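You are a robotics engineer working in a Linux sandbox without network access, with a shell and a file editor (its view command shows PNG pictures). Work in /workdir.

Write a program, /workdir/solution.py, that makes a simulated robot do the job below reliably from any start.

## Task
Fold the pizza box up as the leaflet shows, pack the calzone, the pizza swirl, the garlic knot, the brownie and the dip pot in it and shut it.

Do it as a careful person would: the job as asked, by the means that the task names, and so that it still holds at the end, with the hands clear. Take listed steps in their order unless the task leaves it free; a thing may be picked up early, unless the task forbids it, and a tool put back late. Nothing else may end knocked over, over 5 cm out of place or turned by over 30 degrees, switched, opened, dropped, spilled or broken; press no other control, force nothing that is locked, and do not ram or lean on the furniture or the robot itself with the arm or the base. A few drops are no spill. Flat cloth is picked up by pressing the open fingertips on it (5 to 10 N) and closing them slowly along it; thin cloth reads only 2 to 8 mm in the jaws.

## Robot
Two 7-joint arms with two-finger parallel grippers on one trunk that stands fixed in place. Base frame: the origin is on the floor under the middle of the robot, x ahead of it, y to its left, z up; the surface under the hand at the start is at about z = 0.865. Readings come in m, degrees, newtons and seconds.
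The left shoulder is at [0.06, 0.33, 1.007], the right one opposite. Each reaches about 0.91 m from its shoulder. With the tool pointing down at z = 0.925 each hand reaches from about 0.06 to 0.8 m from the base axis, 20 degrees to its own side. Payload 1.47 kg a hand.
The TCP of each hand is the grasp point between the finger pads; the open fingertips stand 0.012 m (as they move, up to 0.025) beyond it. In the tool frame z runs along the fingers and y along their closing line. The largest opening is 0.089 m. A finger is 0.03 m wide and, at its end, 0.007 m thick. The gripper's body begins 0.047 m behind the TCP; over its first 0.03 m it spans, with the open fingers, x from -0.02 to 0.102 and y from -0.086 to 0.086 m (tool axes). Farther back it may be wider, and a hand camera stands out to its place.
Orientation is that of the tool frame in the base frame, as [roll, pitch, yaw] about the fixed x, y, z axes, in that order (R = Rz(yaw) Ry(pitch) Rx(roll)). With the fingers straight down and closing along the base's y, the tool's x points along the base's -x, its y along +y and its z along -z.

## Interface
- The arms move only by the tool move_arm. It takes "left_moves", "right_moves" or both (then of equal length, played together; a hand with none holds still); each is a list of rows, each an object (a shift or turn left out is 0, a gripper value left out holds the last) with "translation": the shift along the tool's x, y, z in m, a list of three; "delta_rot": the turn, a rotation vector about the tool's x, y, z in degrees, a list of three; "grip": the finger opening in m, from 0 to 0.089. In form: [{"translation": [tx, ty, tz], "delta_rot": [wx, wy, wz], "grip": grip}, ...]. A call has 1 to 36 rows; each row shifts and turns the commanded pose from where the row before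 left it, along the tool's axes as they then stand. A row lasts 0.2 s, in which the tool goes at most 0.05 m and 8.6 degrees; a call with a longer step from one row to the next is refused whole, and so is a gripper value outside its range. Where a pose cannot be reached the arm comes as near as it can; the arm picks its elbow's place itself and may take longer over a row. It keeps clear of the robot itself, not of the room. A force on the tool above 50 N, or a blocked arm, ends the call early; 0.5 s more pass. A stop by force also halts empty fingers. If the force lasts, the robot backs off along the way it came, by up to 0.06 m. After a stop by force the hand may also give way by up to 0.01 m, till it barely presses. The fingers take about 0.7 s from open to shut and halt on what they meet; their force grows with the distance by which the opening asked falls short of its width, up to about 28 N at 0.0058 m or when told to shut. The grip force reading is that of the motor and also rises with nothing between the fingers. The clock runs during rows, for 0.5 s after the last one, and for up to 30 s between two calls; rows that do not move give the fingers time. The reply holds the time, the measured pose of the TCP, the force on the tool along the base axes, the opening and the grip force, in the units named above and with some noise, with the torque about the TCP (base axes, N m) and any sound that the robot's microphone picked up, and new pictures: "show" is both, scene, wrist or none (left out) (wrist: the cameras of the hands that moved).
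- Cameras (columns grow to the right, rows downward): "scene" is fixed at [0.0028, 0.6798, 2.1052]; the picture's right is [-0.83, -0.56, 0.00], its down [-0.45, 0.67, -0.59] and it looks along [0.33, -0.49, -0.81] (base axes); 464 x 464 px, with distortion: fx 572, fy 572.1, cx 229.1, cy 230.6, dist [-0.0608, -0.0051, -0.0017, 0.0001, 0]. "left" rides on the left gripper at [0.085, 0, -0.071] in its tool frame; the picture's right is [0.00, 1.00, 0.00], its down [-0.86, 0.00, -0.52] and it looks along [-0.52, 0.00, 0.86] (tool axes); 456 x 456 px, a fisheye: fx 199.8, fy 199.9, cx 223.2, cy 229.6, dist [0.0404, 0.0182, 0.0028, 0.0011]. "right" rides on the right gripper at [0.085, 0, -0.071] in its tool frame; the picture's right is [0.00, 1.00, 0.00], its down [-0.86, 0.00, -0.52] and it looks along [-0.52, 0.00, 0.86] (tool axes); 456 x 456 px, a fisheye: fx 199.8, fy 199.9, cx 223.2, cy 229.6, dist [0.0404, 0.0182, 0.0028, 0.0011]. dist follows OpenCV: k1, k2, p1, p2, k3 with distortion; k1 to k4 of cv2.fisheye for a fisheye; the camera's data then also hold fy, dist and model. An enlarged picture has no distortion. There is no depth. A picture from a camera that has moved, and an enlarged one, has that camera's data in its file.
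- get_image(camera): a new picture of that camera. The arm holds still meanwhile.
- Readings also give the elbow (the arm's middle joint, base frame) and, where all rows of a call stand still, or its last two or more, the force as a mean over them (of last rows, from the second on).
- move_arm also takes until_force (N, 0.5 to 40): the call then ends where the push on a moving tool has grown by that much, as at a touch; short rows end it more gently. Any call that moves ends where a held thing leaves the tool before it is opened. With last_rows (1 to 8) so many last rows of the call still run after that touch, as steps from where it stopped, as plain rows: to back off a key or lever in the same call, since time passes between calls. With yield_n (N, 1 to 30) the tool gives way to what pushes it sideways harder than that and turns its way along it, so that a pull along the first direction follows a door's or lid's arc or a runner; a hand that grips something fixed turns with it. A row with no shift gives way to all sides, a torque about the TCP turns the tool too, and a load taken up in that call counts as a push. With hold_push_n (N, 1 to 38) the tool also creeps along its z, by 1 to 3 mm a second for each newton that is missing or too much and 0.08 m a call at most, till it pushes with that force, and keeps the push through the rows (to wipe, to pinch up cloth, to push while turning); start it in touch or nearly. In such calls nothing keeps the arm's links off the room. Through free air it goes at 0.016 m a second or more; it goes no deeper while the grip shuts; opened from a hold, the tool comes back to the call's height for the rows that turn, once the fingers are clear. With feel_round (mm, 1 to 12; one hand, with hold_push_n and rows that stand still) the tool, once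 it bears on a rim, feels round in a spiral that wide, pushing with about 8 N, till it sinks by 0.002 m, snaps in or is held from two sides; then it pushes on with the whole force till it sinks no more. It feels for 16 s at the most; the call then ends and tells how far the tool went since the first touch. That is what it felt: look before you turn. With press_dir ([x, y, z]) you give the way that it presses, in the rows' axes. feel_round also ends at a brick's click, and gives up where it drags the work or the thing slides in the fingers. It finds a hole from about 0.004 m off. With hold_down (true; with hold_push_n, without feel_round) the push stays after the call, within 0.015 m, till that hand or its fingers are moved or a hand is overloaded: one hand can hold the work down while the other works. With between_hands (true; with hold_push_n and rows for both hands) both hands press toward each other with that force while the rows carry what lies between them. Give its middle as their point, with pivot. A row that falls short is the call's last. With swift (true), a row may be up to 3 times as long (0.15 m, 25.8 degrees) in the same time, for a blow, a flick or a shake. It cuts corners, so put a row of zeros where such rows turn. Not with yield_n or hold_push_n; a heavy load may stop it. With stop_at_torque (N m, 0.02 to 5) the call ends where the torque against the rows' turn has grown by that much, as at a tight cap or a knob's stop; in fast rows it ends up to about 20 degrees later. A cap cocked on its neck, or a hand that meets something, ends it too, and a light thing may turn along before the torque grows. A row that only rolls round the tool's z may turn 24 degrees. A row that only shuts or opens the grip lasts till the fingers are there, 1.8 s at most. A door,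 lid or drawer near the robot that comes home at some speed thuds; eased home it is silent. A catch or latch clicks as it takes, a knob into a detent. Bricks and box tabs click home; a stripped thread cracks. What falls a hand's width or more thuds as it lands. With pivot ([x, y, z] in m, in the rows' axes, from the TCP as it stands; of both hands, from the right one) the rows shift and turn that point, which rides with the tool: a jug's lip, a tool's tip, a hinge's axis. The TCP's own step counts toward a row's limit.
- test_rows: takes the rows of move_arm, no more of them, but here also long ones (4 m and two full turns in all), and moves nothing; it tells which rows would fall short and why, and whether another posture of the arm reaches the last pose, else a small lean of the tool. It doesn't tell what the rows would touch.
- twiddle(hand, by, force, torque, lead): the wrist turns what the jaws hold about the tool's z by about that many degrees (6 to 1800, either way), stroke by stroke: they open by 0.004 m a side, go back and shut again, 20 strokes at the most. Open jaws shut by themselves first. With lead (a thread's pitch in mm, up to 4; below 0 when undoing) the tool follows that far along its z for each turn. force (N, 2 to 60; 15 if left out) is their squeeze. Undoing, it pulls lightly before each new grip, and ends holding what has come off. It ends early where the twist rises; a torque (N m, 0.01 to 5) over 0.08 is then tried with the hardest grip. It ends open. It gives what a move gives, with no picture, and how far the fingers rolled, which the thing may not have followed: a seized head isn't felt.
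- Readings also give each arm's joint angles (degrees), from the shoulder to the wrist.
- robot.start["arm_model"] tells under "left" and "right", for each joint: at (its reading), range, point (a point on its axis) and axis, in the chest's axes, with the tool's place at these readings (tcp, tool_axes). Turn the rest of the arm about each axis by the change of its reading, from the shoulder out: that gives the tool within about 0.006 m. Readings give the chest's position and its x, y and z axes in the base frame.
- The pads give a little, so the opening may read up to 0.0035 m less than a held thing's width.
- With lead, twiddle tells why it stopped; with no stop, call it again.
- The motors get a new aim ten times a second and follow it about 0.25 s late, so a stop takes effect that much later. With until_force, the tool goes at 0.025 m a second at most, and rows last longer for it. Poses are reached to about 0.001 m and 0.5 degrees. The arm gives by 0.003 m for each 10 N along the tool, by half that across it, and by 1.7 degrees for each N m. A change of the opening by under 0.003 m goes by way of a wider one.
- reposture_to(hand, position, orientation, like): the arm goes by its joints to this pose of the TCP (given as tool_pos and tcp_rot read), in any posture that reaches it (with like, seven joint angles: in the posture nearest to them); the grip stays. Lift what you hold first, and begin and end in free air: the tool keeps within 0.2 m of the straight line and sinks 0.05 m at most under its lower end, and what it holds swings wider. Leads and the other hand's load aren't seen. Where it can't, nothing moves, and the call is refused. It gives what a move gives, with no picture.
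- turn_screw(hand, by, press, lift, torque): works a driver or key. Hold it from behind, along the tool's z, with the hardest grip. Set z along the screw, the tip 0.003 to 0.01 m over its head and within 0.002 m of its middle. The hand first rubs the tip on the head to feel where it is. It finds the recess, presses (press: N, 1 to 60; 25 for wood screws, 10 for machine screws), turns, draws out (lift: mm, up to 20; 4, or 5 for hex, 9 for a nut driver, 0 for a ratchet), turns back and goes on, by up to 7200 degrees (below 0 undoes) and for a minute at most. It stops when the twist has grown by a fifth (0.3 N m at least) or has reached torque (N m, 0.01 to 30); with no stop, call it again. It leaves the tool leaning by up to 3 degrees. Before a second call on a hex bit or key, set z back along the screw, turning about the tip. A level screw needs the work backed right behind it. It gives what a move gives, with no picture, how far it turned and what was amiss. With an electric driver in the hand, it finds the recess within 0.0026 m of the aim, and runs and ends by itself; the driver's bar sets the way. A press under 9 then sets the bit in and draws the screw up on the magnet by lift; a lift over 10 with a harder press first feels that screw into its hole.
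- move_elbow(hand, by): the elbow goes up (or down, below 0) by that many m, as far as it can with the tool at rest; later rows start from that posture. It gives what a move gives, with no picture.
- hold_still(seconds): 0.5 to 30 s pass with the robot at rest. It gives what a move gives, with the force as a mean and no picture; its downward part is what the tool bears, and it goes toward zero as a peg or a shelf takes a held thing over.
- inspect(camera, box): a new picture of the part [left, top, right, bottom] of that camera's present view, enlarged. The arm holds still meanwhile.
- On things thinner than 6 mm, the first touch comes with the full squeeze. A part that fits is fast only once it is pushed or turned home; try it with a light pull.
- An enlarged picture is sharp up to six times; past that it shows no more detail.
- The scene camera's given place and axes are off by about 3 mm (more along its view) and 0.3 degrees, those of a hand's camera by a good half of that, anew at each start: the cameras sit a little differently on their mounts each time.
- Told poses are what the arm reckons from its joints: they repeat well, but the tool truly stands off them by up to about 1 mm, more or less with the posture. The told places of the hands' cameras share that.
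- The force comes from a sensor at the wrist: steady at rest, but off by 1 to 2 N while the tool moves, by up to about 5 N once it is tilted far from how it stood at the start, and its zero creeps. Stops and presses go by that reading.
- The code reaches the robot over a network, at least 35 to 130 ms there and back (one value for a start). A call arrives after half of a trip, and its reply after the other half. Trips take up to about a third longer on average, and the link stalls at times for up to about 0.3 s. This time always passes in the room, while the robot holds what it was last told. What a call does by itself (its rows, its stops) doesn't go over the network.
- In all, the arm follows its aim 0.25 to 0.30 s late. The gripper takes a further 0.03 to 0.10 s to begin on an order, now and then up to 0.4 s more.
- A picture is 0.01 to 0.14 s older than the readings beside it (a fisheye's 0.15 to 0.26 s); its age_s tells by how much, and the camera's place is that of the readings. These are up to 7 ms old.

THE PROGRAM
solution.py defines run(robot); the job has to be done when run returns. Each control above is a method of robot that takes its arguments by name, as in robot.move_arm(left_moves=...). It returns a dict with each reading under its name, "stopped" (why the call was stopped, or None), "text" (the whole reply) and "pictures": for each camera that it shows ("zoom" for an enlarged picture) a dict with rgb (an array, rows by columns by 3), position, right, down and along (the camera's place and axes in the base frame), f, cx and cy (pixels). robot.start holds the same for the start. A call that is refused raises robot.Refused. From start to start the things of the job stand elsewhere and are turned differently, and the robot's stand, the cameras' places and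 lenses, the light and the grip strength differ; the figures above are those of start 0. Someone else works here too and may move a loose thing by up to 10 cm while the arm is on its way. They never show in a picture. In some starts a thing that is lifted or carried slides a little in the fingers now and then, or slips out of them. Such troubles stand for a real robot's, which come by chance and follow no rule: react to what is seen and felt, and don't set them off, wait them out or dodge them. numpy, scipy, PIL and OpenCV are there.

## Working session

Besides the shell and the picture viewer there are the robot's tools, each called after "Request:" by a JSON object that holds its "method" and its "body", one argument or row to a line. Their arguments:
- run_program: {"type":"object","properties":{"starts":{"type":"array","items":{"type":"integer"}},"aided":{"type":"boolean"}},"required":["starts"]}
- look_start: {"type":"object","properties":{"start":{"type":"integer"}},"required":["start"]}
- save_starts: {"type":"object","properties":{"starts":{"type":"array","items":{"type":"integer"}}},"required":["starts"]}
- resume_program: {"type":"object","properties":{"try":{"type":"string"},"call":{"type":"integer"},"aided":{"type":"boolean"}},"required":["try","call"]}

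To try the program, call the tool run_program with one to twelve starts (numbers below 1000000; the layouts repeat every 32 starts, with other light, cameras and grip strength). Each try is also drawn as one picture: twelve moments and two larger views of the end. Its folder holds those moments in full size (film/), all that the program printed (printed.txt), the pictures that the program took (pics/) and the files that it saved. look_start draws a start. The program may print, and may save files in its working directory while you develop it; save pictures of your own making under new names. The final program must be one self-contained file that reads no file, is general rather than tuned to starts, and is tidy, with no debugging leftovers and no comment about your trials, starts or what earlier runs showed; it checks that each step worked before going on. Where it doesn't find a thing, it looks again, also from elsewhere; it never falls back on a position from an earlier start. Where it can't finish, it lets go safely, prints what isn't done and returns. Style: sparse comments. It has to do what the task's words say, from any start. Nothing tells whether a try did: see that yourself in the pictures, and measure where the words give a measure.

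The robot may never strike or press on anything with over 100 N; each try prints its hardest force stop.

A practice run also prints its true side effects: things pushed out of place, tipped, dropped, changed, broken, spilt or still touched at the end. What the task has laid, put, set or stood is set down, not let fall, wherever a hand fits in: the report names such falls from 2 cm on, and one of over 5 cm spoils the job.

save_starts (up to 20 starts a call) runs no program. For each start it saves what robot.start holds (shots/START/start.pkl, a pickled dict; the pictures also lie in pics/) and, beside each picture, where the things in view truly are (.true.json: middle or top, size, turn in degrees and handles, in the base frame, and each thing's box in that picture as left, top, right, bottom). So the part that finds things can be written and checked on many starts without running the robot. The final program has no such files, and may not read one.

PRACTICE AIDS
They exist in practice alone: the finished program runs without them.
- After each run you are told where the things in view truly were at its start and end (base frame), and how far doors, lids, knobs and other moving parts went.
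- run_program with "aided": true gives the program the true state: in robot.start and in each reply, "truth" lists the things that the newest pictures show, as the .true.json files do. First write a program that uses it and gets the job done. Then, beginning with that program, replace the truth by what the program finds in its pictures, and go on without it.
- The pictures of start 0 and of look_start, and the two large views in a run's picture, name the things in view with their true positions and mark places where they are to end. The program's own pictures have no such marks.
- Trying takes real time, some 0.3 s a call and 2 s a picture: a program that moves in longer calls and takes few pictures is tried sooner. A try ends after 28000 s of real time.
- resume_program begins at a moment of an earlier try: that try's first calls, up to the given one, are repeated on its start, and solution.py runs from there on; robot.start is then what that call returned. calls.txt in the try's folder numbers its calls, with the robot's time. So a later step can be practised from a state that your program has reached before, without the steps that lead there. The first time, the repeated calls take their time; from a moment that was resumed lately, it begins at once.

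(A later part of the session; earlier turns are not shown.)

```bash
cd /workdir && cat src/e_job.py
```

```text
# ---------------------------------------------------------------- the job

BOARD = 12
SLOTS = {'calzone': (4, 0), 'pizza swirl': (55, -36), 'garlic knot': (-45, -36), 'brownie': (-45, 36), 'dip pot': (55, 36)}


def sided(hand, lean_x=0, lean_out=0):
    """Jaws closing along X, the camera on the hand's own side."""
    return 270 * hand, lean_x, lean_out * hand


def lid_point(angle, along, above, y):
    """A point of the lid while it stands in line with the back wall."""
    return 91.6 + along * cos(angle) - above * sin(angle), y, 1.5 + along * sin(angle) + above * cos(angle)


class Job:
    def __init__(self, robot):
        self.robot, self.arms = robot, Arms(robot)
        self.angles, self.views, self.food, self.white = {}, [], {}, {}
        self.mounts = {hand: np.zeros(6) for hand in ARM}

    @contextmanager
    def guarded(self):
        """Where a move is stopped or refused, let go and carry on with what follows."""
        try:
            yield
        except (Failed, self.robot.Refused) as trouble:
            print(trouble)
            self.let_go()

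    def let_go(self):
        """Open whatever is pinched, take both hands straight up, and turn a flipped wrist back."""
        arms = self.arms
        for hand in ARM:
            arms.settle(hand)
            flipped = arms.read(hand, 'joint angles')[5] < 0
            with suppress(Failed, self.robot.Refused):
                if arms.gap(hand) > 1.2 and self.holds(hand):
                    arms.insist(hand, [arms.aims[hand]._replace(gap=arms.gap(hand) + 16, rows=4)])
                arms.insist(hand, [arms.rise(hand, 260 if flipped else 150)])
            if flipped:
                arms.unwind(hand, 0)

    # Looking

    def view(self, hand):
        arms, picture = self.arms, self.robot.get_image(camera=ARM[hand])['pictures'][ARM[hand]]
        view = View(picture, [(*arms.tool(h), arms.gap(h)) for h in ARM], self.white[hand])
        view.mount(self.mounts[hand], arms.tool(hand)[1])
        return view

    def stand_back(self, x=20, height=165):
        arms = self.arms
        arms.move({hand: arms.over(hand, At((x, 115 * hand, height), sided(hand, 0, 4)), height) for hand in ARM})
        for hand in ARM:
            arms.unwind(hand)

    def look(self, *hinges, x=20, height=165):
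        """Find the box anew with both hand cameras, and the angles of the hinges (name, least, most)."""
        arms = self.arms
        for more, span in ((0, 14), (0, 130), (60, 200)):
            if span != 130:
                self.stand_back(x, height + more)
                self.views = [self.view(hand) for hand in ARM]
            pose, match = fit_pose(self.views, self.angles, arms.frame, span, span / 4)
            for name, low, high in hinges:
                self.angles[name] = fit_hinge(self.views, self.angles, pose, name, low, high)
            pose, match = fit_pose(self.views, self.angles, pose, 3, 1)
            if match > .42:
                arms.frame = pose
                return match
        raise Failed('the box is not to be seen')

    def likeliest(self, *options):
        """The set of hinge angles that fits the last pictures best."""
        return max(options, key=lambda angles: fit_pose(self.views, {**self.angles, **angles}, self.arms.frame, 2, .5)[1])

    def survey(self):
        """Find the flat box, the table's edges and what else is on it, and calibrate the hand cameras on the box."""
        arms = self.arms

        def fitted():
            return [(hand, view, arms.tool(hand)[1], fit_pose([view], {}, arms.frame)[0]) for hand, view in zip(ARM, self.views)]

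        for hand in ARM:
            self.white[hand] = View(self.robot.start['pictures'][ARM[hand]]).white
            if arms.read(hand, 'joint angles')[6] > 0:
                arms.unwind(hand)
        self.views = [self.view(hand) for hand in ARM]
        arms.frame = fit_pose(self.views[1:], {}, vec(480, -180, 0), 200, 45)[0]
        for _ in range(4):
            before, shots = arms.frame, fitted()
            self.look()
            shots += fitted()
            if np.abs(arms.frame - before).max() < 9:
                break
            arms.move({hand: [At((0, 125 * hand, 180), (180 * hand, 0, 4 * hand))] for hand in ARM})
            self.views = [self.view(hand) for hand in ARM]
        arms.frame, self.mounts = calibrate(shots)
        lane = find_lane([view for _, view, _, _ in shots], arms.frame)
        if lane is None:
            raise Failed("the table's edge is not to be seen")
        self.front_edge, self.right_edge, self.things = lane
        arms.elbow_room = max(115, -185 - self.right_edge)
        return True

    # Folding

    def hold_and_reach(self, worker, start, hold_x, force, bias=0):
        """The other hand pins the card down at hold_x while the worker goes to its start."""
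        arms, holder = self.arms, -worker
        pin = [At((hold_x, 36 * holder, z), sided(holder, 0, 22), floor=6, rows=rows) for z, rows in ((24, 1), (0, 3))]
        arms.move({holder: arms.over(holder, pin[0], 100) + pin[1:], worker: arms.over(worker, start, 100)})
        arms.press(holder, force, (0, bias * worker))

    def crease(self, hand, name, x, push, top, dip, hold_x):
        """Catch a flat panel by its edge, turn it over past upright, and let it spring back."""
        arms, (hinge, edge) = self.arms, np.percentile(np.abs(PANELS[name][3])[:, 1], (0, 100))
        width, standing = edge - hinge, self.angles.get(name, 0)
        far = np.linalg.norm((to_world(arms.frame, (x, hand * edge, 0)) - shoulder(hand))[:2])

        def at(out, z, rows=1):
            return At((x, hand * (hinge + out), z), sided(hand, np.interp(far, (690, 780), (-6, -28))), 0, NARROW_SIDE, rows)

        def face(angle):
            r = width - 7
            return r * cos(angle) + 1.5 * sin(angle), 1.5 + r * sin(angle) - 1.5 * cos(angle)

        def catch(r):
            arms.go(hand, at(width + 7, 6, 3))
            idle = arms.read(hand, 'force')
            for _ in range(3):
                arms.go(hand, at(width + 7, -4), until_force=3, step=2)
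                z = arms.tip(hand, NARROW_SIDE)[2]
                if z < 3:
                    break
            else:
                if hand == LEFT:
                    arms.go(hand, at(width + 7, 80))
                    self.slide(arms.frame - (0, 20, 0))
                raise Failed('something lies under the finger')
            arms.go(hand, at(r, z, 8), *[at(r * cos(a), z + r * sin(a), 2) for a in range(6, 61, 6)])
            if standing > 20 or np.linalg.norm(arms.read(hand, 'force') - idle) > 5:
                return True
            arms.go(hand, at(width + 7, 50, 2))
            return False

        self.hold_and_reach(hand, at(width + 7, 20), hold_x, 28, .15)
        if standing > 50:
            z = .55 * width
        elif any(catch(width - push - more) for more in (0, 3, 5)):
            z = arms.tip(hand, NARROW_SIDE)[2] - 2.5
        else:
            return
        out, down = face(top)
        arms.go(hand, at(15, z, 3), at(6, z + 1, 2), *[at(*face(a), 2) for a in [*range(100, top, 10), top]],
                at(out + .2 * dip, down - dip, 4))
        arms.wait(8)
        arms.go(hand, *[at(*face(a), 2) for a in range(top, 60, -10)], at(24, 70))

    def raise_side(self, hand):
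        name, ears = f'{ARM[hand]} side', [f'{ARM[hand]} {end} ear' for end in ('front', 'back')]
        with self.guarded():
            self.crease(hand, name, -10, 10, 150, 17, -10)
        self.angles.update({name: 92, **{ear: -37 for ear in ears}})
        self.look((name, 0, 120), *[(ear, -60, 20) for ear in ears])
        return self.angles[name] > 80

    def slide(self, target):
        """Carry the box over the table by its right side wall."""
        arms, start = self.arms, self.arms.frame.copy()
        lean = np.interp(max(start[0], target[0]), (440, 560), (8, -8))

        def there():
            return (np.abs(target - arms.frame - (0, 5, 0)) < (14, 10, 3)).all()

        def at(z, gap, rows=3):
            return At((0, -86.5, z), (-180, lean, 0), gap, rows=rows, rigid=True)

        if there():
            return True
        arms.move({RIGHT: arms.over(RIGHT, at(70, 36), 120), LEFT: [At((-30, 230, 200), sided(LEFT, 0, 10))]})
        arms.go(RIGHT, at(26, 36), at(26, 0, 4))
        if arms.gap(RIGHT) > 1.2:
            way = []
            for share in np.linspace(0, 1, 13):
                arms.frame = start + (target - start) * (share ** 1.5, share ** .7, share ** .7)
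                way.append(at(27, 0, 2).resolve(RIGHT, arms.frame))
            arms.go(RIGHT, *way, at(26, 0, 2))
        arms.go(RIGHT, at(26, 36, 4), at(80, 36))
        self.look()
        return there()

    def fold_ear(self, hand, end, hold):
        arms = self.arms

        def at(out, inward, lean=20, z=15, rows=2):
            return At((end * (88.2 + out), hand * (86.5 - inward), z), sided(hand, -6 * end, lean), rows=rows, floor=6)

        if hold:
            self.hold_and_reach(hand, at(48, -64), 0, 15)
        else:
            arms.go(hand, *arms.over(hand, at(48, -64), 70))
        arms.go(hand, at(48, -40), at(51, -20), at(51, 0), at(45, 16), at(34, 27), at(18, 35), at(0, 42, 5),
                at(-18, 44, 5, 11), at(-27, 31, 5, 11, 3))
        arms.wait(4 if end > 0 else 1.5)
        arms.go(hand, at(-20, 45, 5), at(25, 45, 5, rows=3), at(25, 45, 5, 70))

    def fold_ears(self, hand):
        ears = {f'{ARM[hand]} back ear': 1, f'{ARM[hand]} front ear': -1}
        with self.guarded():
            for turn, end in enumerate(end for ear, end in ears.items() if self.angles[ear] <= 70):
                self.fold_ear(hand, end, turn == 0)
        self.angles.update(dict.fromkeys(ears, 88))
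        self.look((f'{ARM[hand]} side', 70, 110), *[(ear, -50, 130) for ear in ears])
        return all(self.angles[ear] > 70 for ear in ears)

    def square_sides(self):
        arms = self.arms

        def at(hand, y, z, rows=1):
            return At((-40, hand * y, z), sided(hand, -6), 0, NARROW_SIDE, rows)

        arms.move({hand: arms.over(hand, at(hand, 108, 36), 80) for hand in ARM})
        arms.move({hand: [at(hand, 86.5, 36, 8), at(hand, 86.5, 36), at(hand, 104, 36, 6), at(hand, 104, 80)] for hand in ARM})
        sides = [f'{side} side' for side in ARM.values()]
        self.look(*[(side, 70, 110) for side in sides], *[(f'{side} front ear', 60, 120) for side in ARM.values()])
        return all(self.angles[side] > 86 for side in sides)

    def roll_front(self):
        arms, hand, y = self.arms, LEFT, 18

        def back(x, z, rows):
            return At((x, y, z), sided(hand, -10, 16), 0, (0, 13.3 * hand, -20), rows)

        def tip(x, z, rows=2):
            return At((x, y, z), sided(hand, 0, 12), 0, (0, 6.5 * hand, 0), rows)

        def jaw(x, z, gap, lean=0, finger=1):
            return At((x, y, z), sided(hand, lean, 10), gap, (0, finger * hand * gap / 2, 0), 3)

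        def over_wall(x, z, gap=0, rows=3):
            return At((x, y, z), sided(hand, 0, 8), gap, rows=rows)

        standing = self.angles.get('front', 0)
        if standing < 25:
            self.hold_and_reach(hand, back(-208, 30, 1), 60, 22)
            arms.go(hand, back(-202, 1.5, 3), back(-187, 1.5, 6),
                    *[back(-91.6 - 95.5 * cos(a), 1.5 + 95.5 * sin(a), 2) for a in (4, 8, 12, 16, 22, 28, 34, 40, 46, 54, 62, 70)])
            arms.go(hand, tip(-110, 80), tip(-94, 84, 3),
                    *[tip(-88 + 37 * sin(a) - 3 * cos(a), 51 + 36 * cos(a)) for a in range(15, 91, 15)])
            arms.insist(hand, [jaw(-52, 51, gap, 8) for gap in (0, 25, 52)] + [jaw(-52, 50, 52, -22), jaw(-52, 42, 50, -22)])
        elif standing < 80:
            self.hold_and_reach(hand, jaw(-145, 70, 85, -30, -1), 60, 22)
            arms.insist(hand, [jaw(*pose, -1) for pose in (
                (-140, 30, 85, -30), (-112, 38, 85, -30), (-92, 42, 85, -30), (-92, 42, 50, -28), (-92, 32, 45, -22), (-93, 22, 45, -22))])
        else:
            self.hold_and_reach(hand, over_wall(-86, 70, 36), 60, 22)
            arms.insist(hand, [over_wall(-86, 13, 36, 6)])
        if standing < 80:
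            arms.insist(hand, [jaw(*pose) for pose in (
                (-53, 32, 48, -22), (-57, 23, 42, -16), (-63, 16, 33, -7),
                (-66, 12, 29), (-70, 12, 24), (-74, 13, 20), (-79, 14, 15), (-84, 15, 10), (-88, 15, 0))])
        if arms.gap(hand) > 10.5 or standing > 80:
            arms.insist(hand, [over_wall(-87, 13, max(22, arms.gap(hand)), 4), over_wall(-88, 15, 0, 5)])
        jammed, wide = arms.gap(hand) > 18, arms.gap(hand) + 21
        arms.insist(hand, [over_wall(-88, 15, wide, 6), over_wall(-88, 70, wide)])
        if not jammed:
            arms.insist(hand, [over_wall(-86, 70, 0, 4), over_wall(-86, 60)])
            arms.go(hand, over_wall(-86, 40, rows=1), until_force=15)

    def fold_front(self):
        clicks = self.arms.clicks
        with self.guarded():
            self.roll_front()
        self.angles.update(front=89, rim=84, inner=95)
        self.look()
        self.angles.update(self.likeliest(dict(front=89), *[dict(front=a, rim=a, inner=a) for a in range(0, 51, 10)]))
        return self.angles['front'] == 89 and self.arms.clicks > clicks

    def fold_wing(self, hand):
        name = f'{ARM[hand]} wing'
        with self.guarded():
            self.crease(hand, name, 202, 13, 166, 0, 195)
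        self.angles[name] = 94
        self.look((name, 0, 120), x=110)
        return self.angles[name] > 89

    def crease_lid(self):
        """The right hand lifts the lid by its wing; the left one then turns the flap in."""
        arms, rest, bent = self.arms, self.angles.get('back', 0), self.angles.get('flap', 0)
        lean, slant = np.interp(arms.frame[0], (435, 540), (14, -4)), self.angles['right wing'] - 90

        def wing(angle, gap=0, above=22, rows=2):
            att = attitude_of(rot(Y, -angle) @ attitude(-180, lean, slant), RIGHT)
            return At(lid_point(angle, 115, above, above * sin(slant) - 82.2), att, gap, rows=rows, rigid=True)

        def flap(angle, y=52, gap=0, rows=2):
            point = lid_point(88, 220.4, 0, y) + 30 * vec(cos(88 + angle), 0, sin(88 + angle))
            return At(point, (272 - angle, 0, 85), gap, rows=rows, rigid=True)

        self.hold_and_reach(RIGHT, wing(rest, 30, 60), 10, 20)
        # With the elbow off to the inside, the lift would lead the wrist through its straight pose.
        arms.unwind(RIGHT, 5)
        arms.go(RIGHT, wing(rest, 30, 60), wing(rest, 30, rows=3), wing(rest, rows=4))
        arms.go(RIGHT, *[wing(a) for a in (5, *range(10, 81, 10), 88) if a > rest])
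        arms.go(LEFT, *arms.over(LEFT, flap(bent, 130, 50), 200))
        arms.go(LEFT, flap(bent, 52, 50, 4), flap(bent, rows=5))
        arms.go(LEFT, *[flap(max(a, bent)) for a in (*range(10, 71, 10), 76, 82, 88)])
        arms.wait(6)
        arms.go(LEFT, *[flap(a) for a in (80, 70, 60, 52)], flap(52, 52, 30, 3), flap(52, 130, 30, 3))
        arms.go(RIGHT, *[wing(a) for a in (80, 70, 60, 50, 42)], wing(42, 30, rows=4), wing(42, 30, 70, 3))

    def raise_lid(self):
        with self.guarded():
            self.crease_lid()
        self.angles.update(back=30, lid=0, flap=50)
        self.look(('back', 0, 70), ('lid', -20, 30), ('flap', 0, 100), height=200)
        return self.angles['flap'] > 35

    def place(self, x, inside, *needs):
        """A pose square to the table near x, at least so far inside its front edge.

        For each need (from X, to X, Y) nothing else stands nearer than Y on the box's left.
        """
        x = np.clip(x, self.front_edge + inside, self.front_edge + 225)
        ahead, aside = (self.things - (x, 0)).T
        free = [aside[(ahead > first) & (ahead < last)].min(initial=np.inf) - room for first, last, room in needs]
        return vec(x, min(max(-175, self.right_edge + 200), *free), 0)

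    # Packing

    def spy(self, hand, middle, support=BOARD, span=150):
        """Note the food that a hand's camera shows round a point of the base frame."""
        view = self.view(hand)
        window = (max(middle[0] - span, self.front_edge - 10), min(middle[0] + span, self.front_edge + 330),
                  middle[1] - span, middle[1] + span)
        found = find_food(view, window, support, self.food)
        self.food.update(found)
        return view, found

    def search(self, name):
        arms = self.arms
        self.park(RIGHT)
        lane_end = self.things[:, 1].min(initial=arms.frame[1] + 400)
        for y in (lane_end + 170, arms.frame[1] + 30, lane_end + 340, lane_end + 40):
            spot = vec(self.front_edge + 50, y, TABLE + 185)
            arms.go(LEFT, arms.rise(LEFT, 150), At(to_local(arms.frame, spot), (180, 0, 0), 80))
            if name in self.spy(LEFT, spot + 100 * X, span=260)[1]:
                return
        raise Failed(f'the {name} is not to be seen')

    def park(self, hand, beyond=0):
        spot = (-10, -235, 200) if hand == RIGHT else (-60, max(beyond, 0) + 310, 220)
        if np.linalg.norm(self.arms.tip(hand) - spot) > 60:
            self.arms.go(hand, self.arms.rise(hand, 150), At(spot, (180 * hand, 0, 0), 60))

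    def grasp_yaw(self, name):
        """The hand's yaw (box frame, near 180) at which its fingers have the most room beside a food."""
        frame, food = self.arms.frame, FOODS[name]
        middle = to_local(frame, self.food[name].point)
        others = [to_local(frame, seen.point) for other, seen in self.food.items() if other != name]
        period = 180 if food.length > food.width else 90 if food.shape > 2 else 15
        first = (self.food[name].yaw - frame[2]) % period if period > 15 else 0

        def merit(yaw):
            pads = [middle + rot(Z, yaw) @ vec(x, y * (food.width / 2 + 14), 0) for x in (-12, 12) for y in (-1, 1)]
            gaps = [np.linalg.norm((pad - other)[:2]) - 30 for pad in pads for other in others]
            gaps += [abs(np.abs(pad[:2]).max() - 87) - 9 for pad in pads]
            return min(*gaps, 5) - abs(yaw - 180) / 30

        return max(90 + (np.arange(first, 180, period) - 90) % 180, key=merit)

    def aim_at(self, hand, name):
        """Look from straight above and from over the jaws. Gives the food's foot and the hand's attitude."""
        arms, food = self.arms, FOODS[name]
        for _ in range(4):
            att = (self.grasp_yaw(name) - 360 * (hand == RIGHT), 0, 0)
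            rough = to_local(arms.frame, self.food[name].point)
            arms.go(hand, arms.rise(hand, 90), At((*rough[:2], 105), att, food.width + 30, (85, 0, 0)))
            above, first = self.spy(hand, self.food[name].point)
            if name not in first:
                break
            att = (self.grasp_yaw(name) - 360 * (hand == RIGHT), 0, 0)
            rough = to_local(arms.frame, first[name].point)
            arms.go(hand, At((*rough[:2], 72), att, food.width + 30))
            aslant, second = self.spy(hand, first[name].point, span=90)
            if name in second:
                point, miss = crossing(above.eye, first[name].point, aslant.eye, second[name].point)
                foot = to_local(arms.frame, point) - food.height * Z
                turned = (first[name].yaw - second[name].yaw + 45) % 90 - 45 if food.shape > 2 else 0
                if miss < 5 and -8 < foot[2] < 28 and abs(turned) < 15:
                    return foot, att
        self.food.pop(name)
        return None

    def holds(self, hand):
        """Whether the fingers squeeze something; a weak reading is taken again."""
        forces = [self.arms.read(hand, 'finger_force')]
        while len(forces) < 3 and np.mean(forces) < .8:
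            self.arms.wait(.5)
            forces.append(self.arms.read(hand, 'finger_force'))
        return np.mean(forces) > .35

    def pick(self, hand, name, foot, att):
        """Close on a food no harder than it takes to lift it. Gives the fingertips' height over its foot, and their gap."""
        arms, food = self.arms, FOODS[name]
        low, wide = max(foot[2], 0) + 4, food.width + 13

        def at(z, gap, rows=2):
            return At((*foot[:2], z), att, gap, rows=rows)

        arms.go(hand, at(low + 28, wide))
        if arms.go(hand, at(low, wide), until_force=3, step=4):
            low = arms.tip(hand)[2] + 3
            if low > foot[2] + 14:
                arms.go(hand, at(75, wide))
                return None
        for gap in food.width - food.squeeze - vec(0, 2):
            arms.close(hand, at(low, gap, 1))
            if self.holds(hand):
                return low - max(foot[2], 0), gap
            arms.insist(hand, [at(low + 1, wide)])
        arms.go(hand, at(75, wide))
        return None

    def pack(self, name):
        arms, food = self.arms, FOODS[name]
        if name not in self.food:
            self.search(name)
        slot, start = vec(*SLOTS[name], 3), to_local(arms.frame, self.food[name].point)
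        hand = min(ARM, key=lambda h: max(650, *[np.linalg.norm((to_world(arms.frame, p) - shoulder(h))[:2]) - 15 * h
                                                 for p in (start, slot)]) - h)
        self.park(-hand, start[1])
        arms.go(hand, arms.rise(hand, 125))
        arms.unwind(hand)
        aimed = self.aim_at(hand, name)
        held = aimed and self.pick(hand, name, *aimed)
        if not held:
            return False
        (foot, att), (grip_height, gap) = aimed, held
        turned = sided(hand) if food.length > food.width else (180 * hand, 0, 0)

        def at(point, z, att=turned, rows=1):
            aim = At((*point[:2], z + grip_height), att, gap, rows=rows).resolve(hand, arms.frame, arms.elbow_room)
            return aim._replace(gap=None)

        def carry(*way, **options):
            arms.go(hand, *way, **options)
            return self.holds(hand)

        gate = slot + (foot - slot) * min(1, (135 - slot[1]) / max(foot[1] - slot[1], 1e-6))
        try:
            kept = carry(at(foot, max(foot[2], 0) + 10, att, rows=3)) and carry(at(foot, 41, att), at(gate, 41), step=28)
            if kept and np.abs(foot[:2]).max() > 100:
                self.glance(hand)
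                arms.insist(hand, [at(gate, 55, rows=2), at(slot, 55)], step=25)
            kept = kept and carry(at(slot, 30, rows=2))
        finally:
            self.set_down(hand, grip_height + 2.5, food.width + 7)
        self.food.pop(name)
        return name in self.packed(hand) and kept

    def set_down(self, hand, lowest, gap):
        """Lower the fingertips till something bears them or they are that low, open, and rise."""
        arms = self.arms

        def at(z, gap=None, rows=1):
            aim = arms.aims[hand]
            return Aim(aim.tcp + (z - arms.tip(hand)[2]) * Z, aim.att, gap, rows)

        arms.go(hand, at(lowest), until_force=3, step=4)
        z = arms.tip(hand)[2]
        arms.insist(hand, [at(z + 1, gap, 4), at(max(z + 30, 75), gap, 4)])

    def glance(self, hand):
        """Check with one camera, from where it is, that the box has not been moved."""
        views = [self.view(hand)]
        pose, match = fit_pose(views, self.angles, self.arms.frame, 6, 2)
        if match < .4:
            pose, match = fit_pose(views, self.angles, self.arms.frame, 130, 32)
        if match >= .4 and np.abs(pose - self.arms.frame).max() > 7:
            self.arms.frame = pose

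    def packed(self, hand):
        """The foods that lie in the box, where neither the flap nor the wings will meet them."""
        arms, names = self.arms, []
        arms.go(hand, arms.rise(hand, 110), At((-70, 0, 125), (180 * hand, 0, 0), 80))
        self.glance(hand)
        for name, seen in self.spy(hand, arms.frame, 3)[1].items():
            food, (x, y, _) = FOODS[name], to_local(arms.frame, seen.point)
            half = np.abs(rot(Z, seen.yaw - arms.frame[2])[:2, :2]) @ (food.length - food.width, 0) / 2 + food.width / 2
            if x - half[0] > -74 and x + half[0] < 88 and abs(y) + half[1] < 77:
                names.append(name)
        return names

    def check_food(self):
        hand = min(ARM, key=lambda h: np.linalg.norm(self.arms.tip(h)))
        self.park(-hand)
        self.food.clear()
        packed = self.packed(hand)
        return all([self.pack(name) for name in FOODS if name not in packed])

    # Shutting

    def shut_lid(self):
        """The right hand draws the lid over; the left one holds the box and then tucks the flap in."""
        arms, y = self.arms, -30

        def wall(z, gap, rows=3):
            return At((-88.2, 25 + .47 * z, z), (90, 0, 25), gap, rows=rows, rigid=True)

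        def hook(angle, out=0):
            point = vec(*lid_point(angle, 220.4, -1.5, y)) + out * X
            return At(point, (-180, -8 * (90 - angle) / 60, -10), 0, (-15.2, 0, -18), 2)

        def top(angle, along, rows=2):
            point = 91.6 - along * cos(angle) + 1.5 * sin(angle), y, 50.2 + along * sin(angle) + 1.5 * cos(angle)
            return At(point, (-180, 0, -12), 0, NARROW_SIDE, rows)

        def stop(x, z):
            return At((x, 0, z), (0, -25, 0), 70, NARROW_SIDE, 3)

        def tuck(x, z):
            return At((x, 20, z), (0, -10, 20), 0, NARROW_SIDE, 3)

        rest, ready = int(self.angles['back']), At((-150, 40, 80), (0, -15, 15), 70)
        if self.angles['lid'] < 60:
            arms.move({LEFT: arms.over(LEFT, wall(80, 22), 130), RIGHT: [arms.rise(RIGHT, 200), hook(75, 60)]})
            arms.go(LEFT, wall(32, 22), wall(32, 0))
            arms.go(RIGHT, *arms.over(RIGHT, hook(rest, 25), 200), *[hook(a) for a in np.linspace(rest, 86, 8)], top(88, 140))
            arms.wait(3)
            arms.go(RIGHT, *[top(t, 140, 1) for t in (98, 108, 118)])
            arms.insist(LEFT, [wall(32, 22), wall(75, 22), ready])
        else:
            arms.move({LEFT: arms.over(LEFT, ready, 200), RIGHT: arms.over(RIGHT, top(118, 140), 200)})
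        arms.go(LEFT, stop(-110, 35), stop(-93.5, 35))
        arms.go(RIGHT, *[top(t, 140, 1) for t in (108, 98)], top(85, 110), top(70, 105), top(60, 100))
        if arms.go(RIGHT, top(50, 95), top(42, 90), top(36, 85), top(30, 80), until_force=12):
            raise Failed('the lid catches on something')
        arms.go(RIGHT, top(25, 65, 3), top(20, 50, 3))
        arms.go(LEFT, stop(-122, 40), tuck(-125, 80), *[tuck(*p) for p in ((-108, 80), (-104, 78), (-97, 71), (-88, 63), (-76, 57))])
        arms.go(RIGHT, top(24, 70, 3), *[top(t, 80, 3) for t in (18, 12, 6)], top(2, 80))
        arms.go(LEFT, tuck(-110, 62), tuck(-130, 120))
        arms.go(RIGHT, top(-1.5, 80, 3))
        arms.wait(6)
        arms.go(RIGHT, top(10, 80, 6), top(40, 95, 3))

    def close_box(self):
        with self.guarded():
            self.shut_lid()
        self.angles.update(back=88, lid=92, flap=86)
        self.look(height=200)
        ajar = [dict(back=back, lid=lid, flap=50) for back, lid in ((80, 86), (64, 83), (55, 50), (42, 20), (30, 0))]
        self.angles.update(self.likeliest(dict(back=88), *ajar))
        return self.angles['back'] == 88

    # The whole job

    def attempt(self, step, tries=3):
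        upset = False
        for _ in range(tries):
            with self.guarded():
                if upset:
                    self.look(height=200)
                upset = True
                if step():
                    return True
                upset = False
        return False

    def steps(self):
        return [
            ('raise the right side', lambda: self.raise_side(RIGHT)),
            ('make room on the left', lambda: self.slide(self.place(485, 40, (-170, 170, 180), (170, 360, 135)))),
            ('raise the left side', lambda: self.raise_side(LEFT)),
            ('turn the left ears in', lambda: self.fold_ears(LEFT)),
            ('turn the right ears in', lambda: self.fold_ears(RIGHT)),
            ("bring the front wall to the table's edge", lambda: self.slide(self.place(min(435, self.front_edge + 160), 40, (-200, 360, 120), (175, 225, 170)))),
            ('square the sides', self.square_sides),
            ('roll the front wall over', self.fold_front),
            ('crease the right wing', lambda: self.fold_wing(RIGHT)),
            ('crease the left wing', lambda: self.fold_wing(LEFT)),
            ('slide the box onto the table', lambda: self.slide(self.place(480 if self.arms.elbow_room < 140 else 435, 108, (-110, 360, 115)))),
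            ('raise the lid and turn its flap in', self.raise_lid),
            *[(f'pack the {name}', lambda name=name: self.pack(name)) for name in FOODS],
            ('see that all the food is in', self.check_food),
            ('shut the lid', self.close_box),
        ]
```

```bash
cd /workdir && cat src/a_base.py src/b_model.py src/d_arms.py src/z_run.py
```

```text
"""Fold a flat pizza box, pack it and shut it.

Lengths are in mm and angles in degrees. The box frame has its origin on the table under the
middle of the box's floor, X toward the lid, Y to the left and Z up.
"""
import re
from collections import namedtuple
from contextlib import contextmanager, suppress

import cv2
import numpy as np
from scipy.optimize import least_squares
from scipy.spatial.transform import Rotation

LEFT, RIGHT = 1, -1
ARM = {LEFT: 'left', RIGHT: 'right'}
TABLE = 865.0
X, Y, Z = np.eye(3)


class Failed(Exception):
    pass


def vec(*v):
    return np.array(v, float)


def unit(v):
    return np.asarray(v, float) / (np.linalg.norm(v, axis=-1, keepdims=True) + 1e-12)


def sin(a):
    return np.sin(np.radians(a))


def cos(a):
    return np.cos(np.radians(a))


def rot(axis, angle):
    return Rotation.from_rotvec(unit(axis) * np.radians(angle)).as_matrix()


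def to_world(pose, points):
    """Points of a frame that lies on the table at pose (x, y, yaw), in the base frame."""
    return np.asarray(points, float) @ rot(Z, pose[2]).T + vec(pose[0], pose[1], TABLE)


def to_local(pose, points):
    return (np.asarray(points, float) - vec(pose[0], pose[1], TABLE)) @ rot(Z, pose[2])


# ---------------------------------------------------------------- the box's shape

def blank():
    """name: (parent, a point of the hinge, direction away from it, outline that begins and ends at the hinge)."""
    def across(x0, x1, y0, y1):
        return [(x0, y0), (x1, y1), (x1, -y1), (x0, -y0)]

    panels = {
        'floor': (None, (0, 0), (1, 0), across(-91.6, 91.6, 86.5, 86.5)),
        'front': ('floor', (-91.6, 0), (-1, 0), across(-91.6, -139.6, 87.5, 87.5)),
        'rim': ('front', (-139.6, 0), (-1, 0), across(-139.6, -146.5, 83, 83)),
        'inner': ('rim', (-146.5, 0), (-1, 0), across(-146.5, -192, 83, 81)),
        'back': ('floor', (91.6, 0), (1, 0), across(91.6, 140.3, 86.5, 86.5)),
        'lid': ('back', (140.3, 0), (1, 0), across(140.3, 312, 82.2, 82.2)),
        'flap': ('lid', (312, 0), (1, 0), across(312, 352, 77, 65.5)),
    }
    for s, side in ARM.items():
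        def mirrored(*points):
            return [(x, s * y) for x, y in points]

        panels[f'{side} side'] = ('floor', (0, s * 86.5), (0, s), mirrored(
            (-88.2, 86.5), (-88.2, 134.5), (88.2, 134.5), (88.2, 86.5)))
        panels[f'{side} front ear'] = (f'{side} side', (-88.2, 0), (-1, 0), mirrored(
            (-88.2, 88.5), (-147.5, 88.5), (-147.5, 122), (-128, 132.5), (-88.2, 132.5)))
        panels[f'{side} back ear'] = (f'{side} side', (88.2, 0), (1, 0), mirrored(
            (88.2, 88.5), (143.5, 88.5), (143.5, 122), (125, 132.5), (88.2, 132.5)))
        panels[f'{side} wing'] = ('lid', (0, s * 82.2), (0, s), mirrored(
            (147, 82.2), (155, 99), (170, 113), (192, 122), (290, 122), (306, 82.2)))
    return panels


PANELS = blank()
HINGED_SIDES = {'front': (1,), 'rim': (1,), 'back': (1,), 'lid': (0, 1, 2),
                'left side': (0, 2), 'right side': (0, 2)}
CARRIES = {'front': ('rim', 'inner'), 'back': ('lid', 'left wing', 'right wing', 'flap'),
           'lid': ('left wing', 'right wing', 'flap')}


def fold(angles):
    """Each panel's rotation and shift from the flat blank into the box frame."""
    placed = {}
    for name, (parent, hinge, away, _) in PANELS.items():
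        R0, t0 = placed.get(parent, (np.eye(3), np.zeros(3)))
        R, p = rot(np.cross(vec(*away, 0), Z), angles.get(name, 0)), vec(*hinge, 1.5)
        placed[name] = R0 @ R, R0 @ (p - R @ p) + t0
    return placed


def flat_pieces(name, length=26):
    """A panel's edges as short pieces: five points, the outward normal, and the face (0: the hinge's outside)."""
    outline = np.array(PANELS[name][3], float)
    pieces = []
    for i, (a, b) in enumerate(zip(outline, np.roll(outline, -1, 0))):
        if i in HINGED_SIDES.get(name, ()) or np.linalg.norm(b - a) < 10:
            continue
        out = unit([(b - a)[1], -(b - a)[0]])
        out *= np.sign(out @ (a - outline.mean(0)))
        n = int(np.ceil(np.linalg.norm(b - a) / length))
        for k in range(n):
            line = a + (b - a) * ((k + np.linspace(.1, .9, 5)) / n)[:, None]
            if i == len(outline) - 1:
                pieces.append((np.c_[line + out, [0] * 5], vec(*out, 0), 0))
            else:
                pieces += [(np.c_[line, [1.5 + 1.5 * face] * 5], vec(*out, 0), face) for face in (1, -1)]
    return [np.array(column) for column in zip(*pieces)]


PIECES = {name: flat_pieces(name) for name in PANELS if name != 'floor'}


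def covered(placed, eye, points, own=None):
    """Which points a panel hides from the eye."""
    hidden = np.zeros(len(points), bool)
    for name, (R, t) in placed.items():
        if name == own:
            continue
        a, b = (eye - t) @ R - vec(0, 0, 1.5), (points - t) @ R - vec(0, 0, 1.5)
        share = a[2] / (a[2] - b[:, 2] + 1e-9)
        hit = a[:2] + share[:, None] * (b[:, :2] - a[:2])
        corners = np.array(PANELS[name][3], float)
        along, rel = np.roll(corners, -1, 0) - corners, hit[:, None] - corners
        turn = along[:, 0] * rel[..., 1] - along[:, 1] * rel[..., 0]
        hidden |= (share > 0) & (share < 1) & ((turn > 0).all(1) | (turn < 0).all(1))
    return hidden


def visible_edges(angles, eye, names=None):
    """The edge pieces that an eye in the box frame sees, and their outward normals."""
    placed, points, normals = fold(angles), [], []
    for name, (line, out, face) in PIECES.items():
        if names and name not in names:
            continue
        R, t = placed[name]
        line, out = line @ R.T + t, out @ R.T
        sight = unit(eye - line[:, 2])
        facing = sight @ R[:, 2]
        seen = np.where(face == 0, (facing < 0) & (angles.get(name, 0) > 45),
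                        (face * facing > 0) | ((sight * out).sum(1) > .1))
        seen &= ~covered(placed, eye, line[:, 2], name)
        points.append(line[seen])
        normals.append(out[seen])
    return np.concatenate(points), np.concatenate(normals)


# ---------------------------------------------------------------- the arms

NARROW_SIDE = (-15.2, 0, 0)
REACH = 628


def attitude(yaw, lean_x, lean_y):
    """The fingers down and turned by yaw, with the hand's body then leaning toward x and y."""
    return Rotation.from_rotvec(np.radians([-lean_y, lean_x, 0])).as_matrix() @ rot(Z, yaw) @ np.diag([-1., 1, -1])


def attitude_of(R, hand):
    up = -R[:, 2]
    lean = unit(up[:2]) * np.degrees(np.arccos(np.clip(up[2], -1, 1)))
    level = R @ np.diag([-1., 1, -1])
    level = (attitude(0, *lean) @ np.diag([-1., 1, -1])).T @ level
    yaw, lowest = np.degrees(np.arctan2(level[1, 0], level[0, 0])), -35 if hand == LEFT else -335
    return vec((yaw - lowest) % 360 + lowest, *lean)


def shoulder(hand):
    return vec(60, 330 * hand, 1007)


def stretch(hand, tcp, R):
    """The way from the shoulder to the wrist."""
    back = tcp - 247 * R[:, 2] - shoulder(hand)
    return back - 76 * unit(back - (back @ R[:, 2]) * R[:, 2])


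def elbow_rise(way):
    """How steeply the upper arm stands while the elbow is straight above that way."""
    length = np.linalg.norm(way)
    return np.degrees(np.arccos(np.clip((length ** 2 - 34700) / (595 * length), -1, 1)) + np.arcsin(way[2] / length))


def elbow_side(way):
    """How far to the right of its shoulder the elbow's housing reaches."""
    return unit(way[:2]) @ (71, -298 * cos(elbow_rise(way))) + 40


Aim = namedtuple('Aim', 'tcp att gap rows')


def eased(hand, point, att, spot, elbow_room):
    """The attitude with as much more lean as the arm's reach and the room for its elbow call for."""
    att, home = vec(*att), vec(0, *unit((shoulder(hand) - point)[:2]))
    for _ in range(36):
        R = attitude(*att)
        way = stretch(hand, point - R @ spot, R)
        if np.linalg.norm(way) > REACH:
            att += home
        elif hand == RIGHT and elbow_side(way) > elbow_room and way[1] > 0 and att[1] < 24:
            att[1] += 1
        else:
            break
    return att


class At:
    """A waypoint in the box frame for a spot of the fingertips (off, in tool axes from their middle).

    The fingertips' lowest corner stays at or above floor. A rigid waypoint keeps its attitude
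    however awkward that is for the arm.
    """

    def __init__(self, point, att, gap=0, off=(0, 0, 0), rows=1, floor=-np.inf, rigid=False):
        self.point, self.att, self.gap, self.off = vec(*point), vec(*att), gap, vec(*off)
        self.rows, self.floor, self.rigid = rows, floor, rigid

    def resolve(self, hand, frame, elbow_room=np.inf):
        point, spot = to_world(frame, self.point), fingertip(self.gap) * Z + self.off
        att = vec(self.att[0] + frame[2], *(rot(Z, frame[2]) @ vec(*self.att[1:], 0))[:2])
        if not self.rigid:
            att = eased(hand, point, att, spot, elbow_room)
        R = attitude(*att)
        lowest = (point - R @ self.off)[2] - 15.2 * abs(R[2, 0]) - (self.gap / 2 + 6.5) * abs(R[2, 1])
        return Aim(point - R @ spot + Z * max(0, TABLE + self.floor - lowest), att, self.gap, self.rows)


class Arms:
    def __init__(self, robot):
        self.robot, self.now = robot, robot.start
        self.frame, self.elbow_room = vec(0, 0, 0), 115
        self.aims, self.passed, self.pressing, self.clicks = {}, {}, {}, 0
        for hand in ARM:
            self.settle(hand)

    def read(self, hand, what):
        return np.array(self.now[f'{ARM[hand]}_{what}'], float)

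    def tool(self, hand):
        R = Rotation.from_euler('xyz', self.read(hand, 'tcp_rot'), degrees=True).as_matrix()
        return self.read(hand, 'tool_pos') * 1000, R

    def gap(self, hand):
        return float(self.read(hand, 'finger_gap')) * 1000

    def tip(self, hand, off=(0, 0, 0)):
        tcp, R = self.tool(hand)
        return to_local(self.frame, tcp + R @ (vec(0, 0, fingertip(self.gap(hand))) + off))

    def settle(self, hand):
        """Go on from where the hand really is."""
        tcp, R = self.tool(hand)
        self.aims[hand] = Aim(tcp, attitude_of(R, hand), None, 1)

    def rows(self, hand, way, step):
        last, rows = self.aims[hand], []
        tcp, R = last.tcp, attitude(*last.att)
        for index, aim in enumerate(way):
            aim = aim.resolve(hand, self.frame, self.elbow_room) if isinstance(aim, At) else aim
            shift, turn = aim.tcp - last.tcp, aim.att - last.att
            n = max(aim.rows, int(np.ceil(max(np.linalg.norm(shift) / step, np.linalg.norm(turn) / 7.5) - 1e-6)))
            for share in np.arange(1, n + 1) / n:
                here = Aim(last.tcp + shift * share, last.att + turn * share, aim.gap, 1)
                R1 = attitude(*here.att)
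                row = {'translation': (R.T @ (here.tcp - tcp) / 1000).tolist(),
                       'delta_rot': np.degrees(Rotation.from_matrix(R.T @ R1).as_rotvec()).tolist()}
                if aim.gap is not None:
                    row['grip'] = min(aim.gap / 1000, .089)
                rows.append((row, here, index))
                tcp, R = here.tcp, R1
            last = aim
        return rows

    def move(self, ways, step=45, **options):
        """Play waypoints for one hand or both. Returns why the robot stopped early, if it did."""
        for hand in ways:
            if hand in self.pressing:
                self.settle(hand)
                self.move({hand: [self.aims[hand]._replace(tcp=self.aims[hand].tcp - 30 * self.pressing.pop(hand), rows=2)]})
                self.settle(hand)
            free = np.linalg.norm(self.read(hand, 'force')) < 1.5
            if free and np.linalg.norm(self.tool(hand)[0] - self.aims[hand].tcp) > 2:
                self.settle(hand)
        plans = {hand: self.rows(hand, way, step) for hand, way in ways.items()}
        count = max(map(len, plans.values()))
        for plan in plans.values():
            plan += [({}, *plan[-1][1:])] * (count - len(plan))
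        for i in range(0, count, 36):
            moves = {f'{ARM[hand]}_moves': [row for row, _, _ in plan[i:i + 36]] for hand, plan in plans.items()}
            self.now = self.robot.move_arm(**moves, **options)
            for hand, plan in plans.items():
                self.aims[hand] = plan[i:i + 36][-1][1]
            self.clicks += self.now['text'].count('click')
            stopped = self.now['stopped']
            astray = 'out of reach' in self.now['text'] and any(
                np.linalg.norm(self.tool(hand)[0] - self.aims[hand].tcp) > 12 for hand in plans)
            if stopped or astray:
                row = re.search(r'in row (\d+)', stopped or '')
                for hand, plan in plans.items():
                    self.settle(hand)
                    self.passed[hand] = plan[min(i + int(row[1]) - 1, count - 1) if row else i][2]
                if stopped and ('left the tool' in stopped or 'until_force' in options):
                    return stopped
                raise Failed(stopped or 'a pose was out of reach')
        return None

    def go(self, hand, *way, **options):
        return self.move({hand: way}, **options)

    def insist(self, hand, way, **options):
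        """Go through the waypoints even where the robot stops because something slips in the fingers."""
        way = list(way)
        for _ in range(len(way) + 3):
            if not self.go(hand, *way, **options):
                return
            del way[:self.passed[hand]]

    def rise(self, hand, height):
        """The aim straight above the hand at which its fingertips are at least that high."""
        aim, spot = self.aims[hand], fingertip(self.gap(hand)) * Z
        tip = aim.tcp + attitude(*aim.att) @ spot
        tip[2] = max(tip[2] + 25 * (hand in self.pressing), TABLE + height)
        att = eased(hand, tip, aim.att, spot, self.elbow_room)
        return Aim(tip - attitude(*att) @ spot, att, None, 1)

    def over(self, hand, point, height):
        """Up to height, across, and down to the waypoint."""
        above = At((*point.point[:2], max(point.point[2], height)), point.att, point.gap, point.off)
        return [self.rise(hand, height), above, point]

    def unwind(self, hand, slack=14):
        """Put the elbow back on top and the last joint in its range; left alone, the joints wind up."""
        joints, (tcp, R) = self.read(hand, 'joint angles'), self.tool(hand)
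        yaw, *lean = attitude_of(R, hand)
        way = stretch(hand, tcp, R)
        swing = -hand * np.degrees(np.arctan2(way[1], way[0]))
        if abs(joints[2]) > slack or abs(swing - 180 + hand * yaw - joints[6]) > 120:
            turn = max(hand * yaw, 60)
            like = [swing, 80 - elbow_rise(way), 0, joints[3], 0, joints[5], swing - 180 + turn]
            angles = Rotation.from_matrix(attitude(hand * turn, *lean)).as_euler('xyz', degrees=True)
            with suppress(self.robot.Refused):
                self.now = self.robot.reposture_to(hand=ARM[hand], position=(tcp / 1000).tolist(),
                                                   orientation=angles.tolist(), like=[float(a) for a in like])
            self.settle(hand)

    def close(self, hand, waypoint):
        """Close the fingers in one stroke, and wait till they have stopped seeking their place."""
        aim = waypoint.resolve(hand, self.frame, self.elbow_room)
        self.go(hand, aim._replace(gap=None), aim)
        gaps = [self.gap(hand)]
        while len(gaps) < 3 or len(gaps) < 9 and np.ptp(gaps[-3:]) > .5:
            self.wait(.5)
            gaps.append(self.gap(hand))

    def press(self, hand, force, bias=(0, 0)):
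        """Bear down and keep the push; the slant toward the shoulder cancels the arm's sideways give."""
        tcp, R = self.tool(hand)
        way = .4 * vec(*unit((shoulder(hand) - tcp)[:2]), 0) - Z + rot(Z, self.frame[2]) @ vec(*bias, 0)
        self.now = self.robot.move_arm(**{f'{ARM[hand]}_moves': [{}] * 4}, hold_push_n=force, hold_down=True,
                                       press_dir=(R.T @ unit(way)).tolist())
        self.settle(hand)
        self.pressing[hand] = way

    def wait(self, seconds):
        self.now = self.robot.hold_still(seconds=seconds)



def run(robot):
    job = Job(robot)
    left = [('find the box', job.survey), *job.steps()]
    while left and job.attempt(left[0][1]):
        del left[0]
    job.let_go()
    print('Not done: ' + ', '.join(name for name, _ in left) if left else 'The box is folded, packed and shut.')
```

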